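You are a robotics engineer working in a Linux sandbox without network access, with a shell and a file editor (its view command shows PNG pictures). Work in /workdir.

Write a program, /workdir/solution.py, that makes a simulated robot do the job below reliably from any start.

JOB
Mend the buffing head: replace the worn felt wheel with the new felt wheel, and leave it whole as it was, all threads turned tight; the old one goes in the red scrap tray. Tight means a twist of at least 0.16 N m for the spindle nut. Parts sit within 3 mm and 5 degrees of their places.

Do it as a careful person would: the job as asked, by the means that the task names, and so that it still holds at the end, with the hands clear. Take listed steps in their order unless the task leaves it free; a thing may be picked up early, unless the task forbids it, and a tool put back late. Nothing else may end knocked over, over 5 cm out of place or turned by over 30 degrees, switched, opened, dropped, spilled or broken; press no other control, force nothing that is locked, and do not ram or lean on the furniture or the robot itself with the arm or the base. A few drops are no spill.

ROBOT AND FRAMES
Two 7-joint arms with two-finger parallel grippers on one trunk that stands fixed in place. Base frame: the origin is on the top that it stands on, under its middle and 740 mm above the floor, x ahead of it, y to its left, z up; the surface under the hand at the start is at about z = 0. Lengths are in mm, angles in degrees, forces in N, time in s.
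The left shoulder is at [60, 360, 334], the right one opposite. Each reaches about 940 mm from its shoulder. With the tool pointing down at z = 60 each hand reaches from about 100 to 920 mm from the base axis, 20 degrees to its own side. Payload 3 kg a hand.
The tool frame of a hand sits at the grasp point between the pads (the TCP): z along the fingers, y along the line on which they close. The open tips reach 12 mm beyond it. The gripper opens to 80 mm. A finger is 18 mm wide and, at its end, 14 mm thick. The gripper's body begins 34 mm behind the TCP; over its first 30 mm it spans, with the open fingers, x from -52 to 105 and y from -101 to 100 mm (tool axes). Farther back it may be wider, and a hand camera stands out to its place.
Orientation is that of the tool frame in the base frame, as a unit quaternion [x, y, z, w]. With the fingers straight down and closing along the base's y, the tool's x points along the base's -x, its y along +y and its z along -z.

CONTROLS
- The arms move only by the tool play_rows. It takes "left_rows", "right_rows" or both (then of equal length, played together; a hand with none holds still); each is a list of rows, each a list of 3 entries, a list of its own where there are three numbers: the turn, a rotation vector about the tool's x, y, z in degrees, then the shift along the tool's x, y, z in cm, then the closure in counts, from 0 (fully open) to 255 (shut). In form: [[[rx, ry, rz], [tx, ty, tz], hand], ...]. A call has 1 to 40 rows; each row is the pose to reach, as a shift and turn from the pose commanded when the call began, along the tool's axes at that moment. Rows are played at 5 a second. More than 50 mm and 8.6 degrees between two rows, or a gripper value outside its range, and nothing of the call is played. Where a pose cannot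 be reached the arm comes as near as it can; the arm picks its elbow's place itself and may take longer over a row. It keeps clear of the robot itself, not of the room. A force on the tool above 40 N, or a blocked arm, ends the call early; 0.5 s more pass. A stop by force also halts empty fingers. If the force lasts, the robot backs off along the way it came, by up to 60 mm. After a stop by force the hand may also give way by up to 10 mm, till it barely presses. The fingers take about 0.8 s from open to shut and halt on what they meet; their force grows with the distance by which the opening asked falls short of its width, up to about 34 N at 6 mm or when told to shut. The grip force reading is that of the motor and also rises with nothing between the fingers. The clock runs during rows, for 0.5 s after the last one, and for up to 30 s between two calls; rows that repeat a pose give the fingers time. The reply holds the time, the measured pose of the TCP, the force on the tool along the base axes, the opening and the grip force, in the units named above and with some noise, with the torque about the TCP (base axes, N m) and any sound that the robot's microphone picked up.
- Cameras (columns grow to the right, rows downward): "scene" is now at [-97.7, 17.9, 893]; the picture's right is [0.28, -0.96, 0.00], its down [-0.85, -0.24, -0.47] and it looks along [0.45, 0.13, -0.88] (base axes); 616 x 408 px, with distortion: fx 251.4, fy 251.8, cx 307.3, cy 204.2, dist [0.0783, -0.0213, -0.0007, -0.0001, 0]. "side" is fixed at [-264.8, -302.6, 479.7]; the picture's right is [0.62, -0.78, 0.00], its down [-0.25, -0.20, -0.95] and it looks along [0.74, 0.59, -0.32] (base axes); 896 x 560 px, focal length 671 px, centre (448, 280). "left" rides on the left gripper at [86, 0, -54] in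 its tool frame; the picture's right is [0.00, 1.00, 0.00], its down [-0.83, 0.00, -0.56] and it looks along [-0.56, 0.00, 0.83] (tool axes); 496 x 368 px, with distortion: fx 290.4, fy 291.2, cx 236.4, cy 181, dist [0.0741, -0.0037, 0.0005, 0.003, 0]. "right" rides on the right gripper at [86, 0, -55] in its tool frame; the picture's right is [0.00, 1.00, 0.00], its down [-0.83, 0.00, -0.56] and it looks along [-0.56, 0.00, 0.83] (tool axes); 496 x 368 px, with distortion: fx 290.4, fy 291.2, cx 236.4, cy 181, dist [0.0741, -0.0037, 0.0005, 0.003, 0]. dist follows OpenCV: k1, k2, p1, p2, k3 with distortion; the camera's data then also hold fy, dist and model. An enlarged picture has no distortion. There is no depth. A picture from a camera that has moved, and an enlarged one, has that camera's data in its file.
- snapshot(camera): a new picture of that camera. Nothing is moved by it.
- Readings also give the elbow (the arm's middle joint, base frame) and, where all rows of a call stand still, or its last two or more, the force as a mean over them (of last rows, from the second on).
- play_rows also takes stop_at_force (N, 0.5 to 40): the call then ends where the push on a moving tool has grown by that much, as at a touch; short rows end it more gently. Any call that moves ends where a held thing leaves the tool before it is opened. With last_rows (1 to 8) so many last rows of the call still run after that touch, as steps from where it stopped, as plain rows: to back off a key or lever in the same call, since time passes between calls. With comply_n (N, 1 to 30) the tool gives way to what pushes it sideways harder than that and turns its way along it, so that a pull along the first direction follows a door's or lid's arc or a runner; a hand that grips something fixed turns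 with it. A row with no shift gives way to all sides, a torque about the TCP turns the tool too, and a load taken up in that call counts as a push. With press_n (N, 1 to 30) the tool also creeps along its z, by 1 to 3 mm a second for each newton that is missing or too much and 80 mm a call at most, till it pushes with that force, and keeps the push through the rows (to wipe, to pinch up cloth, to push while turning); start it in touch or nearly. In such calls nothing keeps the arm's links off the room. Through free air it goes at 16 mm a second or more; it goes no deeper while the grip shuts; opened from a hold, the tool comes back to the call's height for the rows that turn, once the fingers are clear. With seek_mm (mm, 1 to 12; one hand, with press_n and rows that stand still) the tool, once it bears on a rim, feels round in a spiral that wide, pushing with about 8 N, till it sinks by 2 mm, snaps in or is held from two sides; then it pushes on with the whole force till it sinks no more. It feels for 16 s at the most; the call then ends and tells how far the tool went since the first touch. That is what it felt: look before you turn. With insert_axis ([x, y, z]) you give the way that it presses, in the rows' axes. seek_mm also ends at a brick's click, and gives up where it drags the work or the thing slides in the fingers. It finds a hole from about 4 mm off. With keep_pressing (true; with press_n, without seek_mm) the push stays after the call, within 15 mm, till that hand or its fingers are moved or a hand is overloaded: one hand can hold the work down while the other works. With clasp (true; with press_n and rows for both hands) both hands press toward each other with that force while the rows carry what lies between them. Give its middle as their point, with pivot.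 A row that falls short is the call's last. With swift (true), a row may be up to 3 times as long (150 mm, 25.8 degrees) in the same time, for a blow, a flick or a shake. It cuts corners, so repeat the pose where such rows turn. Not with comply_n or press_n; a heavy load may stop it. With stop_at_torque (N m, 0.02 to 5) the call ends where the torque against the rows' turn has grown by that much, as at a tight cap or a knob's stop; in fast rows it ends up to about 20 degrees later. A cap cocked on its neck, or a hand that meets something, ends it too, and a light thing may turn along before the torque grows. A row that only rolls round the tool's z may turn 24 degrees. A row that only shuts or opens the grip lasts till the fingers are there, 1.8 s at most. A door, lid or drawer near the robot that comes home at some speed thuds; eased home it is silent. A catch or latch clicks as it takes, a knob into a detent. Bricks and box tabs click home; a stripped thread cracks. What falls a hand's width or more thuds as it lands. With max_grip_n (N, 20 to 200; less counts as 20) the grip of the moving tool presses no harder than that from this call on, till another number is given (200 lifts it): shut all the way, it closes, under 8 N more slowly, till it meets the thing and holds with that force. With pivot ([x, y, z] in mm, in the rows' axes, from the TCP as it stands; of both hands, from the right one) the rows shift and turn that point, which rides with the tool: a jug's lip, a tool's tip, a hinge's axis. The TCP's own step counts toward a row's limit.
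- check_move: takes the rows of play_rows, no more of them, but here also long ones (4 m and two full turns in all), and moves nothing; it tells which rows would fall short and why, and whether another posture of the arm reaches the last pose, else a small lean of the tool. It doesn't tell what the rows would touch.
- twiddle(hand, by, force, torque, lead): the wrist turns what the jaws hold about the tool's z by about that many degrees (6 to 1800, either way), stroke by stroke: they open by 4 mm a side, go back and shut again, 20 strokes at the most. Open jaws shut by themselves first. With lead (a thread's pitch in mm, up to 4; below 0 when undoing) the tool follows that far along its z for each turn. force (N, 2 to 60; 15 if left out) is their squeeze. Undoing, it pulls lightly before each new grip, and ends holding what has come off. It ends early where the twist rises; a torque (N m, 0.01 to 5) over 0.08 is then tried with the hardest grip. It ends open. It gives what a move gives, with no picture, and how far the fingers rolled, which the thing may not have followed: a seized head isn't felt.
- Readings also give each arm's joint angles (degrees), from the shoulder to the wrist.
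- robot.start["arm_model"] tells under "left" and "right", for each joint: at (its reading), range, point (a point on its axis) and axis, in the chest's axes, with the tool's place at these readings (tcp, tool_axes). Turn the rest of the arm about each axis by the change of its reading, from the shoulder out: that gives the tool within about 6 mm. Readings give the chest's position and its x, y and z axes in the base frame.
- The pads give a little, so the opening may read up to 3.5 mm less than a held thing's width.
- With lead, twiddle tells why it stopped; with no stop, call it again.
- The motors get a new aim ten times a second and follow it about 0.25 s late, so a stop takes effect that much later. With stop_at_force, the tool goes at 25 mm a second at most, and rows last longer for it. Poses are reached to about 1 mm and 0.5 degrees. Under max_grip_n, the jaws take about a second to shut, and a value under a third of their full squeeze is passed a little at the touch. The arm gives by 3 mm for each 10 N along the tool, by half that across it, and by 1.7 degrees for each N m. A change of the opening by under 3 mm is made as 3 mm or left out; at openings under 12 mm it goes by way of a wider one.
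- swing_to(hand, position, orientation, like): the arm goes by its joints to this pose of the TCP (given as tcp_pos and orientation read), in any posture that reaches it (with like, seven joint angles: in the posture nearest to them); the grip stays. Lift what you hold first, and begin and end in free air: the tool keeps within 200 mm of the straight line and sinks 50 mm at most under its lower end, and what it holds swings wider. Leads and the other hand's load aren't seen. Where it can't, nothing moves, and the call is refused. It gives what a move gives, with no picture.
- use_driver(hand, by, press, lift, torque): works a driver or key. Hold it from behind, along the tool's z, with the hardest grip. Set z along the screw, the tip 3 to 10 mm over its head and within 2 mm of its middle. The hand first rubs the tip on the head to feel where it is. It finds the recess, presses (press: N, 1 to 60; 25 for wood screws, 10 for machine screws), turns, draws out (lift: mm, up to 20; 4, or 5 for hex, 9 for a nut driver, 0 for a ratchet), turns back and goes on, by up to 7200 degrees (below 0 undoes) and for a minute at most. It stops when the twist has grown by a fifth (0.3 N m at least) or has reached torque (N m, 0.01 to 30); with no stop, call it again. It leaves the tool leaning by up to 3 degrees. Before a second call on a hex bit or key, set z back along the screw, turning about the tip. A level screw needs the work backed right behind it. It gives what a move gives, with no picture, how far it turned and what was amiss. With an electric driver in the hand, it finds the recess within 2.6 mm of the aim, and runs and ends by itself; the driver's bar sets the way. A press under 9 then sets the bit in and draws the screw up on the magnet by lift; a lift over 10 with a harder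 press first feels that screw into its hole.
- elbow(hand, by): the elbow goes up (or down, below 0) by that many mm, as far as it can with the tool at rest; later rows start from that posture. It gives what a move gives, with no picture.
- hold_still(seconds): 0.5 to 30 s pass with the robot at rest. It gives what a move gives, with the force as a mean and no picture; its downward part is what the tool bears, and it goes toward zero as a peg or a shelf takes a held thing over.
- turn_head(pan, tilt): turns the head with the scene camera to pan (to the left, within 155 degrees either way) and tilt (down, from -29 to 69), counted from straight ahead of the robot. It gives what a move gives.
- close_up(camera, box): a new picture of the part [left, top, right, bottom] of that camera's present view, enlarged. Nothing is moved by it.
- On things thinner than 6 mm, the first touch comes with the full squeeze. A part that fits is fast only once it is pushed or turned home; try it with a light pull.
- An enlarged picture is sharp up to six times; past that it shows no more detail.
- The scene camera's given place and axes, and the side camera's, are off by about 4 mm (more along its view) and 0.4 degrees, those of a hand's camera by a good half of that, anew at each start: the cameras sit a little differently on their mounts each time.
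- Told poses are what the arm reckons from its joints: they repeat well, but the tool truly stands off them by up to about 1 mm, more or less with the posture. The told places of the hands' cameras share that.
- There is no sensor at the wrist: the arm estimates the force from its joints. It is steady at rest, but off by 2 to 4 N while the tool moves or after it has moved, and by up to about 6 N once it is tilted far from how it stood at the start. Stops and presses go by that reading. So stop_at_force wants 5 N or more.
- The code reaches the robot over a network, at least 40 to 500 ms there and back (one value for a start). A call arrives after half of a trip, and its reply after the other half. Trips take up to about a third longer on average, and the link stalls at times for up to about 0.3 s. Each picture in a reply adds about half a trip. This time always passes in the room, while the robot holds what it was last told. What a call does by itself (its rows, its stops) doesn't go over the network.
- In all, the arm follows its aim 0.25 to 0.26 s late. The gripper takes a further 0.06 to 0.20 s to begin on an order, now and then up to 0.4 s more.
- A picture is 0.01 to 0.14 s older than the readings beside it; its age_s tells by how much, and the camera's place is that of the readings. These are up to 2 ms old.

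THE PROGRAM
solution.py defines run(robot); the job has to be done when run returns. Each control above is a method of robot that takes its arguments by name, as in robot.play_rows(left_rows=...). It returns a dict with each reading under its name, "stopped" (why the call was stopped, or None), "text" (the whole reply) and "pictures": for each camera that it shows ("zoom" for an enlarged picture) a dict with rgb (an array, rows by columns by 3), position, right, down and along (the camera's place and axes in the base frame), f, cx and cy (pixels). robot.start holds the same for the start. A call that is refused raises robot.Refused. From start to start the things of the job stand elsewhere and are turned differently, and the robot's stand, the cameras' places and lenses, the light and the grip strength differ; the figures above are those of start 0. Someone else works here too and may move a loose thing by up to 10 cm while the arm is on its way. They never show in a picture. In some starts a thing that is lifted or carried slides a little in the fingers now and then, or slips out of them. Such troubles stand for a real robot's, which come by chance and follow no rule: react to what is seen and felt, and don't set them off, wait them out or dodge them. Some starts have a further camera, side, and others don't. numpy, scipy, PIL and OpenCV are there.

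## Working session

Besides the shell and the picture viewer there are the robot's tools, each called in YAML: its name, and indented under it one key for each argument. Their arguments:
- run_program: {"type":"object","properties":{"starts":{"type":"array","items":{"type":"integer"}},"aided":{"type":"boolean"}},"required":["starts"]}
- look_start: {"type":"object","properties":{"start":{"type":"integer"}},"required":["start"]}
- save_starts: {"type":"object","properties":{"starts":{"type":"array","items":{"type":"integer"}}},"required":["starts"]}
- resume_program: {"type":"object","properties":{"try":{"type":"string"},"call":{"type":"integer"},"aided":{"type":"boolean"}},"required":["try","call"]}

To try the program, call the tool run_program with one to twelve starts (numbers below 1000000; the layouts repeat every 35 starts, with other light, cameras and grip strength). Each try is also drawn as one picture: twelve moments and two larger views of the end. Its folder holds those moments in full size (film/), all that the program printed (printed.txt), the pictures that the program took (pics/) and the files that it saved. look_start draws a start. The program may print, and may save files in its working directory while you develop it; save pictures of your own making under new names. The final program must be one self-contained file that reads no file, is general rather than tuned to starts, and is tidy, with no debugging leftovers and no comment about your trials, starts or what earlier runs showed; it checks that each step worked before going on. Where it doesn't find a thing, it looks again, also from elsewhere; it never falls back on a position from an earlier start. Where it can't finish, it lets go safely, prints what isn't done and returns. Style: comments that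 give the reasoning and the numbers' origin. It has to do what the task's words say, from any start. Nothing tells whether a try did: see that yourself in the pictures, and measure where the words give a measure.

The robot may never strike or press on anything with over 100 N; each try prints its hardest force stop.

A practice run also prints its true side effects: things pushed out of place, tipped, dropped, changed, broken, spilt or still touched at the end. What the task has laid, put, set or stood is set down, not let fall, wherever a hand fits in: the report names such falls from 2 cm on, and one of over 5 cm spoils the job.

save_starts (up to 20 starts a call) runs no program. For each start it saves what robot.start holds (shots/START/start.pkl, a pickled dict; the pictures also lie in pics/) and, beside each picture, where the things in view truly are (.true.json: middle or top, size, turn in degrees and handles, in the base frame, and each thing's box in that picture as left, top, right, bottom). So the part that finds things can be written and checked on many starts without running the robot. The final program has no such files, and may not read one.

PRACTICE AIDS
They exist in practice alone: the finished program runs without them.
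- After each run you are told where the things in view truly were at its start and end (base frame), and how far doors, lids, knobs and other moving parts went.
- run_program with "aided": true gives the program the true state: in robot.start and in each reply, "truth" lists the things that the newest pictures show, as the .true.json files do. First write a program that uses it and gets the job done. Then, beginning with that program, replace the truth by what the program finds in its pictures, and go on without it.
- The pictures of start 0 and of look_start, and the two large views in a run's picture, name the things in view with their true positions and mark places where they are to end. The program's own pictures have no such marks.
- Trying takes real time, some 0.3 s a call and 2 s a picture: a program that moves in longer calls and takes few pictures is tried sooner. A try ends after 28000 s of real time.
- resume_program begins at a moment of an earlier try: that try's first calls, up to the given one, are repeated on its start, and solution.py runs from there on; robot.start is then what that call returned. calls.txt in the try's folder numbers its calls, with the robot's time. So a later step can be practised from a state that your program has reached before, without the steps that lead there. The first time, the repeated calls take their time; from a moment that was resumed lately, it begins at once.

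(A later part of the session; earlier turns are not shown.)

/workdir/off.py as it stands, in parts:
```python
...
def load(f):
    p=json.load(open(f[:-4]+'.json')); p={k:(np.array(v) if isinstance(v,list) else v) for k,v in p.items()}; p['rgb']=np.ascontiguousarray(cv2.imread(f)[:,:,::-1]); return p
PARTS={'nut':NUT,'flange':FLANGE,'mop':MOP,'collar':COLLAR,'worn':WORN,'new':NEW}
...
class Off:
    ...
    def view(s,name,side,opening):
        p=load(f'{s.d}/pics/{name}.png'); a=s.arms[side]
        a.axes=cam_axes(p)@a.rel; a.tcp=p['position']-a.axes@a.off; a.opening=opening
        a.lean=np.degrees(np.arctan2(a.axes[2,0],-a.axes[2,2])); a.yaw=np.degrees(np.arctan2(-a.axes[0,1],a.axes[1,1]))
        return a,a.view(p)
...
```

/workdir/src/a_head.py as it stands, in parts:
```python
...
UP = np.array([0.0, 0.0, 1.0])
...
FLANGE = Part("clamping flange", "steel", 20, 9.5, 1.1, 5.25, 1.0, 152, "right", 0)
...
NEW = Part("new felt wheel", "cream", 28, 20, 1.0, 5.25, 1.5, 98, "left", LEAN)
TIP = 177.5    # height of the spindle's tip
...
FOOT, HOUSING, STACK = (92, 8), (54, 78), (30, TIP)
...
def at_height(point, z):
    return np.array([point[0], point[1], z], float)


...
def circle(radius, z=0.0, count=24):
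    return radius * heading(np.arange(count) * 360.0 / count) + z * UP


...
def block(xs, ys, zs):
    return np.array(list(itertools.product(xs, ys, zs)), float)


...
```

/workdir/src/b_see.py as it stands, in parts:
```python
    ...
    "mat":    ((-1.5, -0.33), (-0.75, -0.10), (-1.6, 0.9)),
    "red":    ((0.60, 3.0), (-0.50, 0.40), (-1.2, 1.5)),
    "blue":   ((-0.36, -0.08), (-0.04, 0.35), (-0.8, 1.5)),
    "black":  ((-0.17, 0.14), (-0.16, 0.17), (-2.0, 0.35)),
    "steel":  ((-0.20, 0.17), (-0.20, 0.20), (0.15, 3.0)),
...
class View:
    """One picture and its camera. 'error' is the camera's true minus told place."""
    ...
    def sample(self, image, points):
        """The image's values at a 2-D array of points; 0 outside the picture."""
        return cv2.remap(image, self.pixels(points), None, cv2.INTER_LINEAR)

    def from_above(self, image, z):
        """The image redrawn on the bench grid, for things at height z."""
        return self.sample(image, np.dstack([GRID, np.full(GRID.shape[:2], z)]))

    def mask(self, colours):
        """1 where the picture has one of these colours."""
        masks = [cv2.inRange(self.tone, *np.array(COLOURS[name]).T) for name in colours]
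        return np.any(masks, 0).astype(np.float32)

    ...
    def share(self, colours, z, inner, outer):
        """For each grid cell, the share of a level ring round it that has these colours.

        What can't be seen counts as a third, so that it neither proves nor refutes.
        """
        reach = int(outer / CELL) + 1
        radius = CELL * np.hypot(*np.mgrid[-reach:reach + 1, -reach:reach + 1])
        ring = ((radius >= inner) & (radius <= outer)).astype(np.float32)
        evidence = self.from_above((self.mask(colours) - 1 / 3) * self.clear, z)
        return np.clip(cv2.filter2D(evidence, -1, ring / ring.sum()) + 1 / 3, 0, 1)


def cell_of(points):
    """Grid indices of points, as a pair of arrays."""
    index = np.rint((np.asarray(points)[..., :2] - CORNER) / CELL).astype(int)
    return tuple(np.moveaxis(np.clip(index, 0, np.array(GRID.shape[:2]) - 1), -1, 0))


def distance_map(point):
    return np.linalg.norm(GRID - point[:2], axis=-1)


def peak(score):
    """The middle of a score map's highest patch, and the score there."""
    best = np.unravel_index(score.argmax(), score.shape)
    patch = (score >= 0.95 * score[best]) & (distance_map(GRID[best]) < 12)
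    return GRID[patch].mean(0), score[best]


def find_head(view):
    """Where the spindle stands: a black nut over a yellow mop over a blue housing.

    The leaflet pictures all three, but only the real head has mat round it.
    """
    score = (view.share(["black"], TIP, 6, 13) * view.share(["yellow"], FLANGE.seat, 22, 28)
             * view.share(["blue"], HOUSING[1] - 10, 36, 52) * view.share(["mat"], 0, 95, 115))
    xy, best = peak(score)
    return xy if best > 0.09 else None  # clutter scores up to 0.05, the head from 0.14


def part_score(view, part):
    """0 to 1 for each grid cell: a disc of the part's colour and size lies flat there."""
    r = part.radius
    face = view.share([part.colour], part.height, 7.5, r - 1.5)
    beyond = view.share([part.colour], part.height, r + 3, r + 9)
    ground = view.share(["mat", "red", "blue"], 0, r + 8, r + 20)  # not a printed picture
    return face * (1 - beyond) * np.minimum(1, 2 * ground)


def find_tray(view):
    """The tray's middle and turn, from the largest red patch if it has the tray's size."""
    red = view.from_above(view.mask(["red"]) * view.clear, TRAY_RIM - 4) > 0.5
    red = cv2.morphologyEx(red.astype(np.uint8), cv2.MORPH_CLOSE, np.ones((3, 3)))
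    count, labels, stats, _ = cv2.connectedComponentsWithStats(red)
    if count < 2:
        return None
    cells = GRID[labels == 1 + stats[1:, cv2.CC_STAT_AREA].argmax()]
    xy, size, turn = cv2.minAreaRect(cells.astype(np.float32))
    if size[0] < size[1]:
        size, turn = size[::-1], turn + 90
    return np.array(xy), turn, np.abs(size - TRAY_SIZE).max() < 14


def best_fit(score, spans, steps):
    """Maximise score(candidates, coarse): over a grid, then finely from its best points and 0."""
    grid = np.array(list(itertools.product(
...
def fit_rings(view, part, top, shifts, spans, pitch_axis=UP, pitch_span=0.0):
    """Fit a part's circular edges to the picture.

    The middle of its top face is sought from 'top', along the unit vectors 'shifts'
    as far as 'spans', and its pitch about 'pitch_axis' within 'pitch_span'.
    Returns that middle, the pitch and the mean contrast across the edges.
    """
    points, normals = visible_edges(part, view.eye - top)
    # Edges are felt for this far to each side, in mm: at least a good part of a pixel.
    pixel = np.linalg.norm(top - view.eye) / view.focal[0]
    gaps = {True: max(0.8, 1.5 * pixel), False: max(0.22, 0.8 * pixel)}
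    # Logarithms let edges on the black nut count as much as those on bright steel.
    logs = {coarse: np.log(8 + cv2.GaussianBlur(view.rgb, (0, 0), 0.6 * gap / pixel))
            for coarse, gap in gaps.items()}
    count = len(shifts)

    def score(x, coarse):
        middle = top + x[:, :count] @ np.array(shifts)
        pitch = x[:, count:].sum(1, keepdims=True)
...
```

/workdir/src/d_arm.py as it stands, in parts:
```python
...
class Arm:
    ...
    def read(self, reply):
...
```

View /workdir/v/a.png

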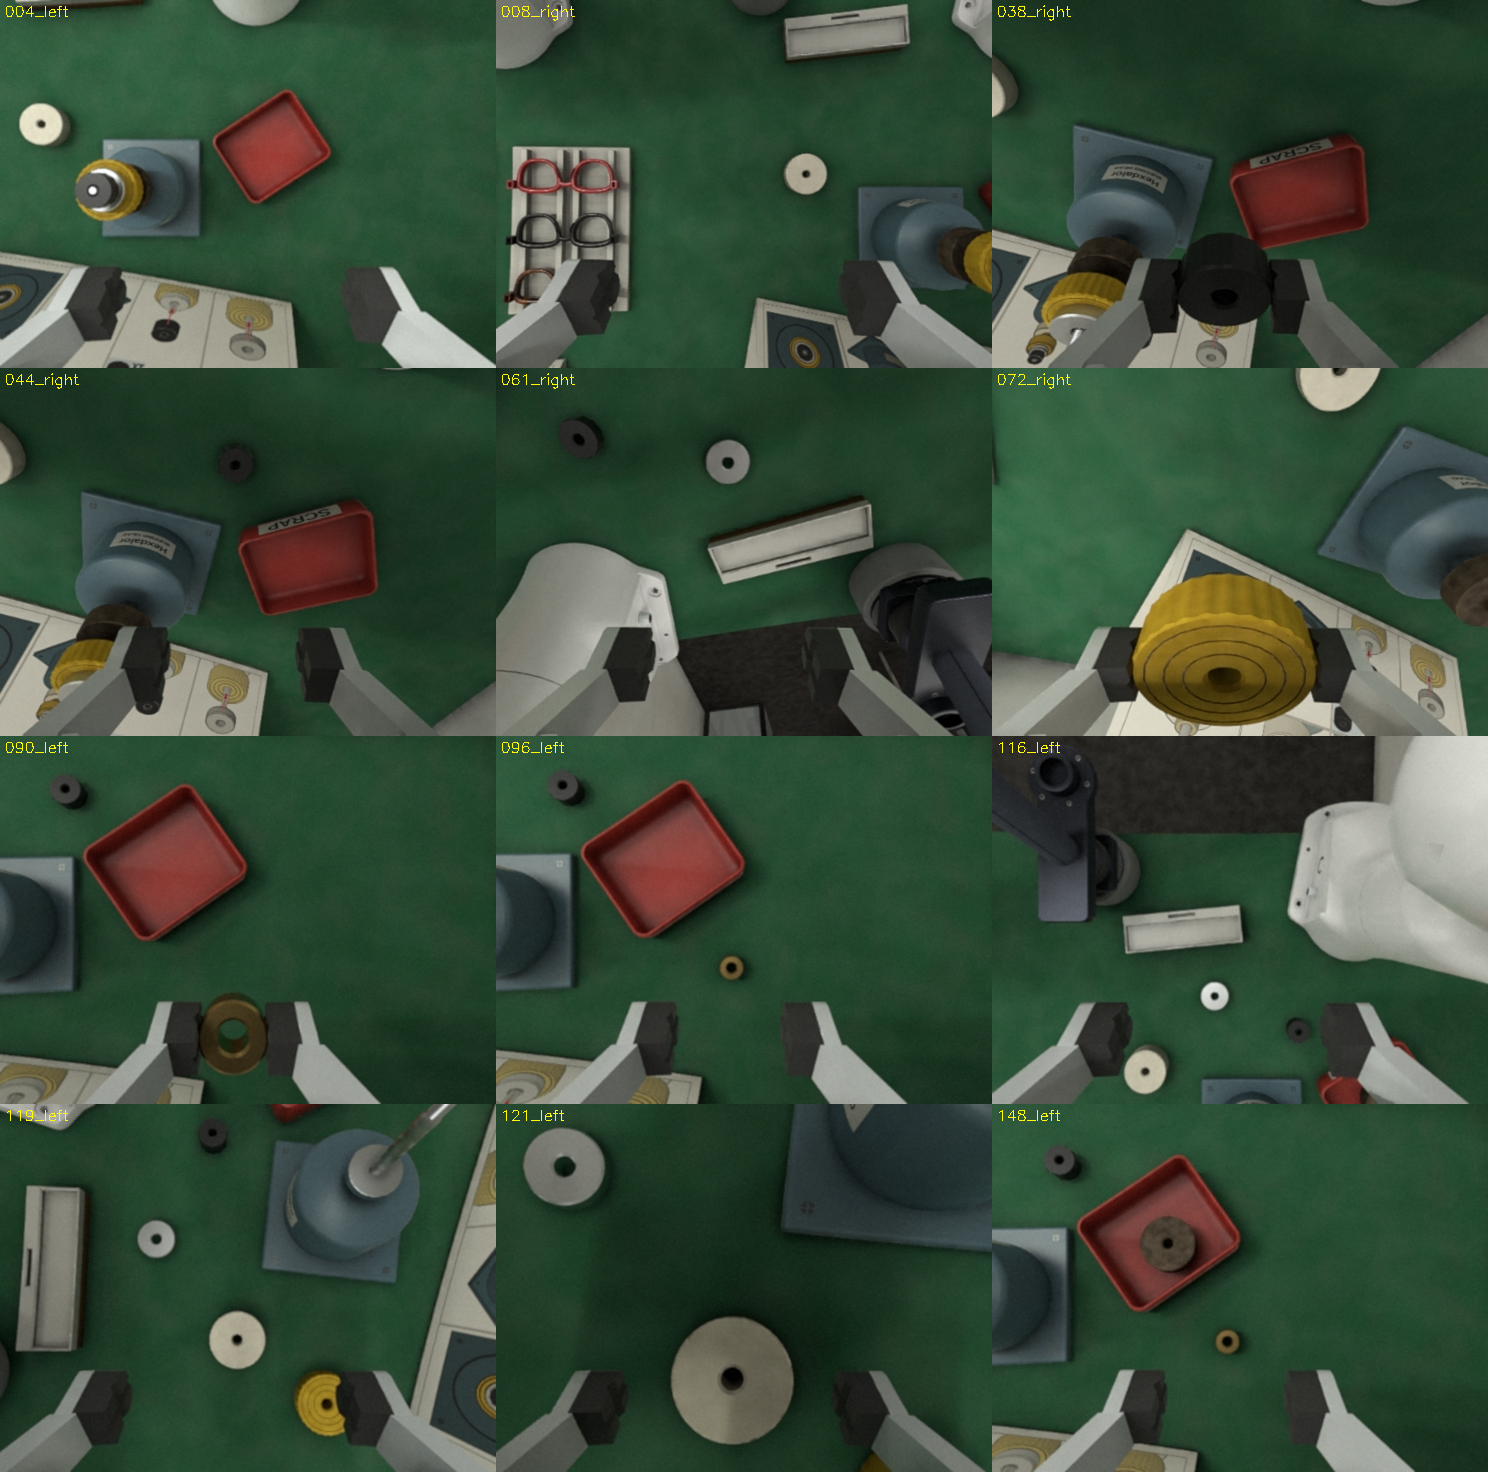

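```bash
cd /workdir && cp -r src old/src_ctx1 && python - <<'E'
import re
p='src/b_see.py'; s=open(p).read()
a=s.index('def find_head'); b=s.index('def find_tray')
s=s[:a]+'''def find_head(view):
    """Where the spindle stands, and a score: a black nut over a yellow mop over a blue housing.

    The leaflet pictures all three, but only the real head has mat round it.
    """
    return peak(view.share(["black"], TIP, 6, 13) * view.share(["yellow"], FLANGE.seat, 22, 28)
                * view.share(["blue"], HOUSING[1] - 10, 36, 52) * view.share(["mat"], 0, 95, 115))


def likeness(view, part, bases):
    """0 to 1 for each place: the part's colour on its top face, and ground all round it."""
    out = circle(1, count=32)
    gap = max(2.5, 1.5 * view.pixel_size(bases[0]))
    face = np.vstack([circle(r, part.height, 16) for r in np.linspace(7.5, part.radius - 2, 3)])
    # Its outline is the lower edge on the side that faces the camera, else the upper one.
    far = (view.eye - bases) @ out.T < 0
    around = (part.radius + gap) * out + far[..., None] * part.height * UP
    return (view.share_at([part.colour], bases[:, None] + face)
            * view.share_at(["mat", "red", "blue"], bases[:, None] + around))


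def find_part(view, part, allowed):
    """The likeliest place for a part lying flat on the allowed cells, and its likeness."""
    score = (allowed * view.share([part.colour], part.height, 7.5, part.radius - 1.5)
             * (1 - view.share([part.colour], part.height, part.radius + 3, part.radius + 9)))
    found = []
    for _ in range(6):
        xy, _ = peak(score)
        score[distance_map(xy) < 20] = 0
        bases = at_height(xy, 0) + block(range(-4, 5), range(-4, 5), (0,))
        match = likeness(view, part, bases)
        found.append((bases[match >= 0.97 * match.max()].mean(0)[:2], match.max()))
    return max(found, key=lambda each: each[1])


'''+s[b:]
s=s.replace('''    def from_above(self, image, z):''','''    def pixel_size(self, point):
        return np.linalg.norm(point - self.eye) / self.focal[0]

    def from_above(self, image, z):''')
s=s.replace('''        return np.clip(cv2.filter2D(evidence, -1, ring / ring.sum()) + 1 / 3, 0, 1)
''','''        return np.clip(cv2.filter2D(evidence, -1, ring / ring.sum()) + 1 / 3, 0, 1)

    def share_at(self, colours, points):
        """For each row of points, the share with these colours. A third may be out of sight."""
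        seen = self.sample(self.clear, points)
        return ((self.sample(self.mask(colours), points) * seen).sum(1)
                / np.maximum(seen.sum(1), 2 / 3 * seen.shape[1]))
''')
s=s.replace("    pixel = np.linalg.norm(top - view.eye) / view.focal[0]\n","    pixel = view.pixel_size(top)\n")
open(p,'w').write(s)
E
cat > t5.py <<'E'
from off import *
import time
o=Off('runs/012_start0',0)
names=sorted(os.path.basename(f)[:-4] for f in glob.glob('runs/012_start0/pics/*.png') if re.search('left|right',f))
T={'nut':[(228,276)],'flange':[(180,159)],'mop':[(372,13)],'collar':[(420,444),(252,108)],'worn':[(319,387)],'new':[(278,64)]}
for n in names:
    a,v=o.view(n,n.split('_')[1],70); out=[]; t0=time.time()
    for k,p in PARTS.items():
        xy,m=find_part(v,p,distance_map(np.array([365,210]))>54)
        d=min(np.linalg.norm(xy-t) for t in T[k])
        out.append('%s %.2f %s'%(k[:3],m,'ok%3.0f'%d if d<12 else '  -  '))
    print(n[:5],' | '.join(out),'%.1f'%(time.time()-t0))
E
python t5.py
cat > t1.py <<'E'
from off import *
import time
def truth(s):
    T={}
    for f in glob.glob(f'shots/{s}/pics/*.true.json'):
        for t in json.load(open(f))['things']: T[t['name']]=t
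    return T
S=sorted(int(s) for s in os.listdir('shots'))
if __name__=='__main__':
  for s in S:
    d=pickle.load(open(f'shots/{s}/start.pkl','rb')); T=truth(s)
    v=View(d['pictures']['scene']); H=np.array(T['spindle nut']['centre'][:2]); W=np.array(T['new felt wheel']['centre'][:2])
    xy,m=find_part(v,NEW,distance_map(H)>54); f=[find_part(v,p,(distance_map(H)>54)&((distance_map(W)>30)|(p is not NEW)))[1] for p in PARTS.values()]
    print(s,np.round(xy-W),'%.2f'%m,'false',np.round(f,2))
E
python t1.py
```

```text
000_l nut 0.68   -   | fla 0.73   -   | mop 0.34   -   | col 0.21   -   | wor 0.22   -   | new 0.36   -   0.6
000_r nut 0.34   -   | fla 0.48   -   | mop 0.02   -   | col 0.00   -   | wor 0.51   -   | new 0.26   -   0.6
004_l nut 0.90   -   | fla 0.90   -   | mop 0.15   -   | col 0.36   -   | wor 0.23   -   | new 0.98 ok  1 0.5
008_r nut 0.67   -   | fla 0.83   -   | mop 0.38   -   | col 0.33   -   | wor 0.38   -   | new 0.85 ok  1 0.7
012_r nut 0.63   -   | fla 0.97   -   | mop 0.27   -   | col 0.23   -   | wor 0.02   -   | new 0.65   -   0.7
021_r nut 0.67   -   | fla 0.92   -   | mop 0.30   -   | col 0.22   -   | wor 0.00   -   | new 0.66   -   0.7
029_r nut 0.68   -   | fla 0.92   -   | mop 0.29   -   | col 0.22   -   | wor 0.00   -   | new 0.66   -   0.8
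038_r nut 0.63   -   | fla 0.96   -   | mop 0.00   -   | col 0.02   -   | wor 0.58   -   | new 0.68   -   0.7
044_r nut 1.00 ok  1 | fla 0.96   -   | mop 0.00   -   | col 0.30   -   | wor 0.65   -   | new 0.68   -   0.7
047_r nut 1.00 ok  1 | fla 0.95   -   | mop 0.29   -   | col 0.23   -   | wor 0.00   -   | new 0.65   -   0.7
055_r nut 1.00 ok  1 | fla 0.45   -   | mop 0.00   -   | col 0.00   -   | wor 0.01   -   | new 0.52   -   0.7
061_r nut 1.00 ok  0 | fla 1.00 ok  1 | mop 0.00   -   | col 0.00   -   | wor 0.00   -   | new 0.52   -   0.8
064_r nut 1.00 ok  2 | fla 0.97   -   | mop 0.32   -   | col 0.22   -   | wor 0.00   -   | new 0.64   -   0.8
072_r nut 0.57   -   | fla 0.59   -   | mop 0.26   -   | col 0.20   -   | wor 0.67   -   | new 0.63 ok  6 0.8
078_r nut 0.54   -   | fla 0.58   -   | mop 0.97 ok  1 | col 0.31   -   | wor 0.67   -   | new 0.66 ok  5 0.8
082_l nut 0.99 ok  0 | fla 1.00 ok  0 | mop 0.03 ok  2 | col 0.35   -   | wor 0.31   -   | new 1.00 ok  1 0.8
090_l nut 1.00 ok  1 | fla 0.79   -   | mop 0.00   -   | col 0.45   -   | wor 0.00   -   | new 0.54   -   0.7
096_l nut 1.00 ok  1 | fla 0.81   -   | mop 0.00   -   | col 0.99 ok  0 | wor 0.03   -   | new 0.57   -   0.8
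099_l nut 1.00 ok  1 | fla 1.00 ok  0 | mop 0.03 ok  3 | col 1.00 ok  0 | wor 0.27   -   | new 1.00 ok  1 0.8
107_l nut 0.65   -   | fla 0.81   -   | mop 0.00   -   | col 0.21   -   | wor 0.39   -   | new 0.56   -   0.6
113_l nut 0.75   -   | fla 0.89   -   | mop 0.00   -   | col 0.99 ok  1 | wor 0.81 ok  1 | new 0.37   -   0.7
116_l nut 0.97 ok  2 | fla 0.93 ok  0 | mop 0.00   -   | col 0.02   -   | wor 0.00   -   | new 0.93 ok  1 0.7
119_l nut 1.00 ok  1 | fla 1.00 ok  1 | mop 0.74 ok 10 | col 0.48   -   | wor 0.00   -   | new 0.83 ok  2 0.8
121_l nut 0.00   -   | fla 1.00 ok  1 | mop 0.00   -   | col 0.00   -   | wor 0.00   -   | new 0.90 ok  2 0.7
144_l nut 0.99 ok  1 | fla 1.00 ok  0 | mop 0.03 ok  3 | col 1.00 ok  0 | wor 1.00 ok  2 | new 0.67   -   0.7
148_l nut 1.00 ok  1 | fla 0.81   -   | mop 0.00   -   | col 0.99 ok  0 | wor 0.49 ok  2 | new 0.55   -   0.8
150_l nut 0.76   -   | fla 0.20   -   | mop 0.00   -   | col 1.00 ok  0 | wor 0.64 ok  2 | new 0.06   -   0.8
173_l nut 1.00 ok  0 | fla 1.00 ok  1 | mop 0.00   -   | col 0.48   -   | wor 0.00   -   | new 0.75   -   0.7
179_l nut 1.00 ok  1 | fla 1.00 ok  1 | mop 0.00   -   | col 0.99 ok  1 | wor 0.00   -   | new 0.75   -   0.7
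182_l nut 0.99 ok  0 | fla 1.00 ok  1 | mop 0.00   -   | col 0.98 ok  2 | wor 0.00   -   | new 0.75   -   0.7
184_l nut 0.76   -   | fla 1.00 ok  0 | mop 0.00   -   | col 1.00 ok  2 | wor 0.00   -   | new 0.67   -   0.7
199_l nut 0.99 ok  0 | fla 1.00 ok  0 | mop 0.03 ok  2 | col 0.34   -   | wor 1.00 ok  2 | new 0.67   -   0.7
203_r nut 0.98 ok  2 | fla 0.61   -   | mop 0.96 ok  0 | col 0.33   -   | wor 0.94 ok  8 | new 0.56   -   0.7
205_r nut 0.10   -   | fla 0.58   -   | mop 1.00 ok  1 | col 0.00   -   | wor 0.00   -   | new 0.64   -   0.7
220_r nut 1.00 ok  2 | fla 0.98   -   | mop 0.33   -   | col 0.22   -   | wor 1.00 ok  4 | new 0.64   -   0.7
223_r nut 1.00 ok  0 | fla 1.00 ok  1 | mop 0.00   -   | col 0.00   -   | wor 0.01   -   | new 0.52   -   0.7
225_r nut 0.29   -   | fla 1.00 ok  2 | mop 0.02   -   | col 0.00   -   | wor 0.05   -   | new 0.63   -   0.7
240_r nut 1.00 ok  2 | fla 0.66   -   | mop 0.28   -   | col 0.22   -   | wor 1.00 ok  4 | new 0.64   -   0.7
243_r nut 1.00 ok  1 | fla 0.96   -   | mop 0.00   -   | col 0.31   -   | wor 1.00 ok  3 | new 0.71   -   0.7
245_r nut 1.00 ok  2 | fla 0.63   -   | mop 0.00   -   | col 0.00   -   | wor 0.18   -   | new 0.01   -   0.7
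260_r nut 0.68   -   | fla 0.89   -   | mop 0.26   -   | col 0.22   -   | wor 1.00 ok  4 | new 0.66   -   0.7
268_r nut 0.68   -   | fla 0.88   -   | mop 0.28   -   | col 0.22   -   | wor 1.00 ok  4 | new 0.66   -   0.7
276_r nut 0.68   -   | fla 0.95   -   | mop 0.26   -   | col 0.22   -   | wor 1.00 ok  4 | new 0.66   -   0.7
0 [8. 4.] 0.85 false [0.57 0.49 0.35 0.31 0.57 0.56]
1 [7. 0.] 0.86 false [0.47 0.63 0.36 0.28 0.61 0.63]
2 [-7.  2.] 0.93 false [0.64 0.49 0.31 0.28 0.65 0.64]
3 [5. 4.] 0.89 false [0.44 0.49 0.33 0.26 0.63 0.57]
4 [-6. -4.] 0.95 false [0.64 0.63 0.29 0.29 0.64 0.61]
5 [ 3. -3.] 0.84 false [0.46 0.5  0.33 0.24 0.59 0.61]
6 [ 3. -8.] 0.86 false [0.45 0.65 0.3  0.27 0.61 0.61]
7 [-1.  2.] 0.93 false [0.62 0.49 0.33 0.3  0.6  0.61]
8 [ 6. -3.] 0.91 false [0.43 0.67 0.31 0.29 0.42 0.61]
9 [-3.  2.] 0.88 false [0.42 0.63 0.29 0.29 0.61 0.63]
10 [-5.  9.] 0.93 false [0.43 0.49 0.3  0.25 0.58 0.62]
11 [-4.  1.] 0.87 false [0.68 0.49 0.3  0.29 0.26 0.55]
12 [-11.   3.] 0.93 false [0.44 0.5  0.27 0.26 0.53 0.6 ]
13 [-1.  4.] 0.82 false [0.49 0.64 0.31 0.29 0.56 0.61]
14 [ 4. -4.] 0.93 false [0.5  0.64 0.32 0.21 0.53 0.58]
15 [ 4. -2.] 0.88 false [0.44 0.66 0.32 0.28 0.57 0.59]
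16 [-4. 10.] 0.91 false [0.68 0.62 0.34 0.27 0.63 0.55]
17 [ 3. -4.] 0.87 false [0.66 0.48 0.29 0.31 0.16 0.53]
18 [-8. 11.] 0.92 false [0.61 0.48 0.34 0.26 0.65 0.64]
19 [-2.  7.] 0.88 false [0.47 0.48 0.33 0.25 0.63 0.59]
20 [11. -3.] 0.90 false [0.5  0.66 0.34 0.28 0.64 0.59]
21 [-6.  4.] 0.90 false [0.65 0.64 0.31 0.25 0.13 0.61]
22 [-2.  4.] 0.86 false [0.46 0.63 0.32 0.26 0.57 0.6 ]
23 [-4.  0.] 0.86 false [0.59 0.65 0.34 0.28 0.66 0.61]
24 [ 8. 10.] 0.90 false [0.5  0.49 0.34 0.25 0.64 0.57]
25 [-5. -6.] 0.93 false [0.41 0.64 0.29 0.29 0.62 0.61]
26 [-3.  9.] 0.97 false [0.49 0.77 0.33 0.31 0.61 0.61]
27 [-1. 14.] 0.92 false [0.48 0.65 0.32 0.3  0.17 0.61]
28 [-3.  2.] 0.88 false [0.48 0.65 0.33 0.27 0.59 0.64]
29 [1. 2.] 0.93 false [0.49 0.49 0.34 0.28 0.66 0.63]
30 [1. 7.] 0.90 false [0.46 0.62 0.33 0.3  0.14 0.58]
31 [ 0. -1.] 0.83 false [0.44 0.63 0.3  0.28 0.64 0.58]
32 [-6. -0.] 0.83 false [0.31 0.49 0.31 0.24 0.56 0.53]
33 [0. 3.] 0.89 false [0.43 0.65 0.3  0.26 0.6  0.61]
34 [-11.  -2.] 0.92 false [0.5  0.49 0.29 0.31 0.18 0.59]
100 [ 4. -3.] 0.93 false [0.69 0.48 0.34 0.26 0.56 0.59]
217 [-2. -2.] 0.96 false [0.66 0.48 0.32 0.27 0.63 0.6 ]
338 [-5. 10.] 0.93 false [0.48 0.49 0.3  0.28 0.61 0.63]
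459 [-0. -1.] 0.85 false [0.64 0.63 0.31 0.29 0.63 0.58]
571 [ 4. -8.] 0.93 false [0.43 0.63 0.3  0.28 0.65 0.57]
692 [-6. -1.] 0.93 false [0.51 0.5  0.3  0.27 0.62 0.63]
813 [-4.  2.] 0.90 false [0.44 0.49 0.3  0.29 0.59 0.59]
934 [ 2. -3.] 0.81 false [0.47 0.6  0.34 0.28 0.59 0.55]
1055 [-4.  8.] 0.86 false [0.4  0.64 0.32 0.29 0.59 0.62]
1176 [ 5. -3.] 0.87 false [0.58 0.5  0.33 0.33 0.15 0.62]
1297 [-1. -5.] 0.89 false [0.42 0.49 0.33 0.29 0.11 0.63]
1418 [2. 9.] 0.90 false [0.32 0.49 0.35 0.25 0.54 0.69]
2539 [ 4. -5.] 0.92 false [0.53 0.49 0.33 0.28 0.64 0.62]
3660 [4. 4.] 0.88 false [0.46 0.49 0.33 0.28 0.59 0.6 ]
4781 [-1.  5.] 0.92 false [0.64 0.65 0.34 0.25 0.6  0.62]
5902 [-5.  2.] 0.92 false [0.5  0.48 0.33 0.24 0.26 0.66]
7023 [4. 1.] 0.93 false [0.49 0.5  0.33 0.32 0.63 0.62]
8144 [ 7. -4.] 0.86 false [0.38 0.62 0.3  0.34 0.52 0.52]
9265 [1. 1.] 0.92 false [0.64 0.49 0.3  0.29 0.64 0.64]
10386 [4. 1.] 0.80 false [0.63 0.62 0.3  0.3  0.26 0.56]
```

```bash
cd /workdir && cat > t6.py <<'E'
from off import *
o=Off('runs/012_start0',0)
T={'worn':((319,387,4),'113_left 144_left 148_left 150_left 199_left 203_right 243_right 245_right'),'new':((278,64,0),'004_left 008_right 116_left 119_left 121_left'),'flange':((180,159,0),'061_right 082_left 116_left 121_left 223_right 225_right'),'nut':((228,276,0),'044_right 090_left 243_right 245_right'),'collar':((420,444,0),'096_left 148_left 150_left')}
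for k,(b,ns) in T.items():
  p=PARTS[k]
  for n in ns.split():
    a,v=o.view(n,n.split('_')[1],70); face=np.array(b)+np.vstack([circle(r, p.height, 32) for r in np.linspace(7.5, p.radius - 2, 4)])[None]
    t=v.sample(v.tone,face)[0]; print(k,n,np.round(np.percentile(t,[10,50,90],axis=0).T,2).tolist(),v.sample(v.rgb,face)[0].mean(0).round(), 'around', v.share_at(['mat','red'],np.array(b)+circle(p.radius+8,8)[None]).round(2))
E
python t6.py
```

```text
worn 113_left [[0.15, 0.16, 0.22], [-0.18, -0.16, -0.14], [-0.05, 0.06, 0.18]] [62. 53. 42.] around [1.]
worn 144_left [[0.12, 0.14, 0.22], [-0.18, -0.17, -0.15], [-0.05, 0.07, 0.14]] [72. 62. 49.] around [0.99]
worn 148_left [[0.13, 0.14, 0.23], [-0.17, -0.16, -0.14], [0.02, 0.15, 0.22]] [73. 63. 50.] around [0.63]
worn 150_left [[0.16, 0.17, 0.19], [-0.16, -0.15, -0.13], [0.07, 0.18, 0.28]] [68. 59. 47.] around [0.74]
worn 199_left [[0.13, 0.14, 0.19], [-0.18, -0.17, -0.15], [-0.08, 0.05, 0.13]] [69. 59. 47.] around [0.95]
worn 203_right [[0.14, 0.15, 0.29], [-0.18, -0.16, -0.14], [-0.17, -0.03, 0.07]] [61. 50. 39.] around [0.67]
worn 243_right [[0.18, 0.19, 0.3], [-0.17, -0.14, -0.12], [-0.06, 0.16, 0.26]] [49. 41. 32.] around [0.77]
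worn 245_right [[-0.0, 0.0, 0.0], [-0.01, 0.0, 0.0], [0.0, 0.0, 0.43]] [13. 13. 12.] around [0.25]
new 004_left [[-0.01, 0.02, 0.02], [-0.08, -0.07, -0.06], [1.05, 1.23, 1.25]] [221. 218. 192.] around [0.76]
new 008_right [[0.01, 0.04, 0.04], [-0.08, -0.07, -0.06], [0.86, 1.1, 1.12]] [164. 159. 141.] around [1.]
new 116_left [[0.01, 0.04, 0.04], [-0.08, -0.07, -0.06], [0.97, 1.22, 1.24]] [185. 181. 159.] around [0.86]
new 119_left [[0.02, 0.04, 0.04], [-0.08, -0.07, -0.06], [0.93, 1.16, 1.2]] [165. 161. 141.] around [1.]
new 121_left [[0.06, 0.07, 0.08], [-0.09, -0.08, -0.07], [0.81, 0.87, 1.11]] [106. 103.  86.] around [1.]
flange 061_right [[-0.03, 0.01, 0.02], [-0.01, 0.0, 0.01], [0.7, 0.87, 0.94]] [114. 115. 108.] around [1.]
flange 082_left [[-0.04, -0.01, -0.0], [-0.0, 0.01, 0.02], [1.0, 1.07, 1.16]] [170. 172. 164.] around [1.]
flange 116_left [[-0.02, -0.0, 0.0], [0.01, 0.03, 0.04], [1.16, 1.31, 1.41]] [200. 204. 198.] around [1.]
flange 121_left [[0.02, 0.03, 0.03], [0.01, 0.01, 0.02], [1.01, 1.09, 1.14]] [119. 120. 111.] around [1.]
flange 223_right [[-0.02, 0.02, 0.02], [-0.03, -0.0, 0.0], [0.73, 0.85, 0.88]] [102. 103.  95.] around [1.]
flange 225_right [[-0.01, 0.02, 0.03], [-0.03, -0.02, -0.01], [0.57, 0.69, 0.77]] [93. 93. 84.] around [1.]
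nut 044_right [[-0.05, 0.03, 0.04], [-0.05, -0.0, 0.02], [-0.32, -0.28, -0.24]] [30. 30. 28.] around [1.]
nut 090_left [[-0.08, 0.01, 0.02], [-0.04, 0.02, 0.04], [0.15, 0.22, 0.28]] [63. 65. 61.] around [1.]
nut 243_right [[-0.05, 0.05, 0.07], [-0.05, 0.01, 0.03], [-0.33, -0.25, -0.21]] [27. 27. 25.] around [1.]
nut 245_right [[-0.01, 0.03, 0.06], [-0.04, -0.0, 0.02], [-0.4, -0.36, -0.33]] [29. 29. 27.] around [1.]
collar 096_left [[0.15, 0.18, 0.19], [-0.47, -0.45, -0.43], [0.32, 0.42, 0.55]] [110.  92.  54.] around [1.]
collar 148_left [[0.15, 0.18, 0.19], [-0.47, -0.45, -0.43], [0.33, 0.41, 0.52]] [109.  92.  54.] around [1.]
collar 150_left [[0.2, 0.22, 0.23], [-0.53, -0.48, -0.45], [0.01, 0.23, 0.52]] [82. 68. 38.] around [1.]
```

```bash
cd /workdir && cat > t6.py <<'E'
from off import *
o=Off('runs/012_start0',0); ims=[]
for n in '148_left 150_left 203_right 243_right 113_left 004_left'.split():
    a,v=o.view(n,n.split('_')[1],70); t=v.sample(v.tone,np.array([319,387,4])+circle(28+6,8)[None])[0]; print(n,np.round(np.percentile(t,[10,50,90],axis=0).T,2).tolist())
    im=v.rgb[:,:,::-1].copy(); im=255*(im/255)**.7; m=v.mask(['red','mat'])>0; im[m]*=.35; im[m]+=(90,0,0); ims.append(im)
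cv2.imwrite('v/a.png',np.vstack([np.hstack(ims[:3]),np.hstack(ims[3:])]))
E
python t6.py
```

```text
148_left [[0.52, 0.62, 0.85], [-0.07, -0.02, -0.01], [-0.55, 0.33, 0.45]]
150_left [[0.16, 0.68, 0.87], [-0.14, -0.04, -0.01], [-0.36, 0.23, 0.4]]
203_right [[0.08, 0.39, 1.01], [-0.23, -0.15, -0.02], [-1.07, -0.01, 0.47]]
243_right [[0.21, 0.84, 0.95], [-0.14, -0.06, -0.02], [-0.14, 0.12, 0.19]]
113_left [[0.66, 0.7, 0.88], [-0.07, -0.03, -0.01], [-0.59, 0.18, 0.32]]
004_left [[0.78, 0.82, 0.89], [-0.07, -0.06, -0.04], [0.31, 0.37, 0.41]][ WARN:0@0.968] global loadsave.cpp:1063 imwrite_ Unsupported depth image for selected encoder is fallbacked to CV_8U.
```

View /workdir/v/a.png

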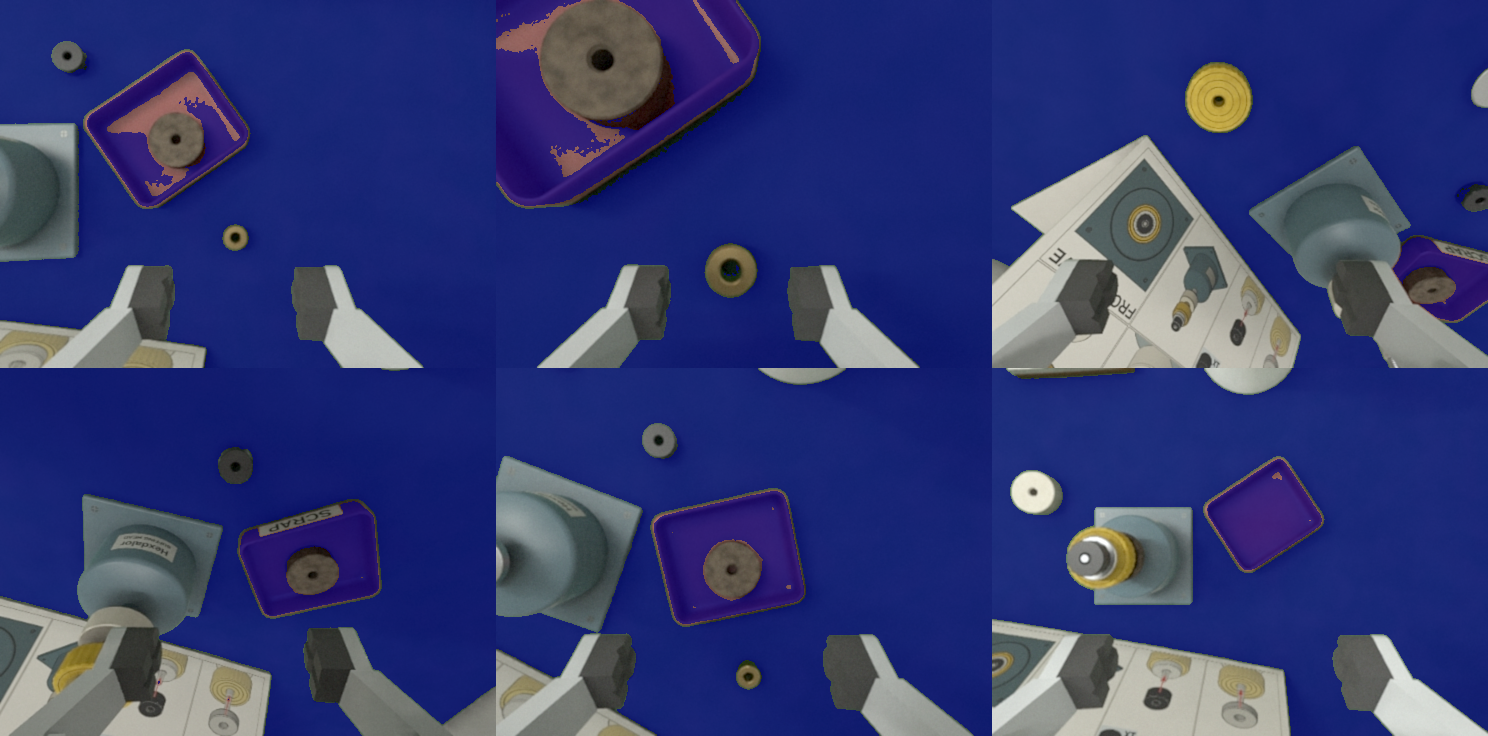

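```bash
cd /workdir && python - <<'E'
p='src/b_see.py'; s=open(p).read()
s=s.replace('"red":    ((0.60, 3.0), (-0.50, 0.40), (-1.2, 1.5))','"red":    ((0.38, 3.0), (-0.33, 0.40), (-1.5, 1.5))')
s=s.replace('(-0.16, 0.17), (-2.0, 0.35))','(-0.16, 0.17), (-2.0, 0.55))')
s=s.replace('view.share_at(["mat", "red", "blue"], bases','view.share_at(["mat", "red"], bases')
s=s.replace('A third may be out of sight','A quarter may be out of sight').replace('2 / 3 * seen.shape[1]','0.75 * seen.shape[1]')
open(p,'w').write(s)
E
python t5.py; python t1.py | awk '{print}' | sed -n '1,55p' | python -c "
import sys,re,numpy as np
L=[l for l in sys.stdin]; m=[float(re.search(r'\] ([\d.]+) false',l).group(1)) for l in L]; f=np.array([[float(x) for x in l.split('false')[1].strip()[1:-1].split()] for l in L]); print(np.sort(m)[:8],f.max(0))"
```

```text
000_l nut 0.44   -   | fla 0.49   -   | mop 0.07   -   | col 0.21   -   | wor 0.02   -   | new 0.36   -   0.7
000_r nut 0.35   -   | fla 0.48   -   | mop 0.04   -   | col 0.02   -   | wor 0.48   -   | new 0.26   -   0.7
004_l nut 0.25   -   | fla 0.44   -   | mop 0.04   -   | col 0.22   -   | wor 0.25   -   | new 0.98 ok  1 0.6
008_r nut 0.58   -   | fla 0.77   -   | mop 0.20   -   | col 0.00   -   | wor 0.10   -   | new 0.85 ok  1 0.7
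012_r nut 0.64   -   | fla 0.56   -   | mop 0.22   -   | col 0.23   -   | wor 0.02   -   | new 0.42   -   0.6
021_r nut 0.67   -   | fla 0.64   -   | mop 0.18   -   | col 0.22   -   | wor 0.00   -   | new 0.49   -   0.6
029_r nut 0.68   -   | fla 0.61   -   | mop 0.18   -   | col 0.22   -   | wor 0.00   -   | new 0.47   -   0.6
038_r nut 0.46   -   | fla 0.53   -   | mop 0.00   -   | col 0.07   -   | wor 0.07   -   | new 0.53   -   0.6
044_r nut 1.00 ok  1 | fla 0.50   -   | mop 0.00   -   | col 0.30   -   | wor 0.08   -   | new 0.54   -   0.6
047_r nut 1.00 ok  1 | fla 0.63   -   | mop 0.18   -   | col 0.23   -   | wor 0.00   -   | new 0.39   -   0.6
055_r nut 1.00 ok  1 | fla 0.45   -   | mop 0.00   -   | col 0.00   -   | wor 0.01   -   | new 0.52   -   0.6
061_r nut 1.00 ok  0 | fla 1.00 ok  1 | mop 0.00   -   | col 0.00   -   | wor 0.00   -   | new 0.52   -   0.6
064_r nut 1.00 ok  2 | fla 0.52   -   | mop 0.32   -   | col 0.22   -   | wor 0.00   -   | new 0.45   -   0.6
072_r nut 0.56   -   | fla 0.52   -   | mop 0.19   -   | col 0.20   -   | wor 0.36   -   | new 0.50 ok  6 0.7
078_r nut 0.00   -   | fla 0.50   -   | mop 0.97 ok  1 | col 0.22   -   | wor 0.34   -   | new 0.52 ok  6 0.8
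082_l nut 0.99 ok  0 | fla 1.00 ok  0 | mop 0.02 ok  2 | col 0.32   -   | wor 0.28   -   | new 1.00 ok  1 0.8
090_l nut 1.00 ok  1 | fla 0.66   -   | mop 0.00   -   | col 0.45   -   | wor 0.00   -   | new 0.35   -   0.8
096_l nut 1.00 ok  1 | fla 0.66   -   | mop 0.00   -   | col 0.99 ok  0 | wor 0.03   -   | new 0.36   -   0.7
099_l nut 1.00 ok  1 | fla 1.00 ok  0 | mop 0.02 ok  3 | col 1.00 ok  0 | wor 0.24   -   | new 1.00 ok  1 0.7
107_l nut 0.23   -   | fla 0.48   -   | mop 0.00   -   | col 0.21   -   | wor 0.39   -   | new 0.34   -   0.6
113_l nut 1.00 ok  0 | fla 0.67   -   | mop 0.00   -   | col 0.99 ok  1 | wor 1.00 ok  1 | new 0.27   -   0.6
116_l nut 0.97 ok  2 | fla 0.93 ok  0 | mop 0.00   -   | col 0.01   -   | wor 0.00   -   | new 0.93 ok  1 0.8
119_l nut 1.00 ok  1 | fla 1.00 ok  1 | mop 0.59 ok 10 | col 0.34   -   | wor 0.00   -   | new 0.83 ok  2 0.7
121_l nut 0.01   -   | fla 1.00 ok  1 | mop 0.00   -   | col 0.00   -   | wor 0.00   -   | new 0.90 ok  2 0.6
144_l nut 0.99 ok  1 | fla 1.00 ok  0 | mop 0.02 ok  3 | col 1.00 ok  0 | wor 1.00 ok  1 | new 0.67   -   0.6
148_l nut 1.00 ok  1 | fla 0.66   -   | mop 0.00   -   | col 0.99 ok  0 | wor 1.00 ok  1 | new 0.34   -   0.6
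150_l nut 0.65   -   | fla 0.25   -   | mop 0.00   -   | col 1.00 ok  0 | wor 0.99 ok  1 | new 0.05   -   0.6
173_l nut 1.00 ok  0 | fla 1.00 ok  1 | mop 0.00   -   | col 0.48   -   | wor 0.00   -   | new 0.57   -   0.6
179_l nut 1.00 ok  1 | fla 1.00 ok  1 | mop 0.00   -   | col 0.99 ok  1 | wor 0.00   -   | new 0.67   -   0.7
182_l nut 0.99 ok  0 | fla 1.00 ok  1 | mop 0.00   -   | col 0.98 ok  2 | wor 0.00   -   | new 0.67   -   0.6
184_l nut 0.61   -   | fla 1.00 ok  0 | mop 0.00   -   | col 1.00 ok  2 | wor 0.00   -   | new 0.67   -   0.6
199_l nut 0.99 ok  0 | fla 1.00 ok  0 | mop 0.02 ok  2 | col 0.31   -   | wor 1.00 ok  2 | new 0.67   -   0.6
203_r nut 0.93 ok  2 | fla 0.48   -   | mop 0.96 ok  0 | col 0.15   -   | wor 1.00 ok  6 | new 0.36   -   0.6
205_r nut 0.09   -   | fla 0.43   -   | mop 1.00 ok  1 | col 0.00   -   | wor 0.00   -   | new 0.44   -   0.6
220_r nut 1.00 ok  2 | fla 0.49   -   | mop 0.33   -   | col 0.22   -   | wor 1.00 ok  3 | new 0.43   -   0.6
223_r nut 1.00 ok  0 | fla 1.00 ok  1 | mop 0.00   -   | col 0.00   -   | wor 0.01   -   | new 0.52   -   0.6
225_r nut 0.33   -   | fla 1.00 ok  2 | mop 0.02   -   | col 0.00   -   | wor 0.04   -   | new 0.63   -   0.6
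240_r nut 1.00 ok  2 | fla 0.59   -   | mop 0.18   -   | col 0.22   -   | wor 1.00 ok  3 | new 0.36   -   0.6
243_r nut 1.00 ok  1 | fla 0.49   -   | mop 0.00   -   | col 0.31   -   | wor 1.00 ok  2 | new 0.48   -   0.6
245_r nut 1.00 ok  2 | fla 0.39   -   | mop 0.00   -   | col 0.00   -   | wor 0.18   -   | new 0.01   -   0.6
260_r nut 0.68   -   | fla 0.63   -   | mop 0.18   -   | col 0.22   -   | wor 1.00 ok  3 | new 0.47   -   0.6
268_r nut 0.68   -   | fla 0.57   -   | mop 0.17   -   | col 0.22   -   | wor 1.00 ok  3 | new 0.44   -   0.6
276_r nut 0.68   -   | fla 0.61   -   | mop 0.18   -   | col 0.22   -   | wor 1.00 ok  3 | new 0.45   -   0.6
[0.8  0.81 0.82 0.83 0.83 0.84 0.85 0.85] [0.47 0.65 0.12 0.26 0.29 0.62]
```

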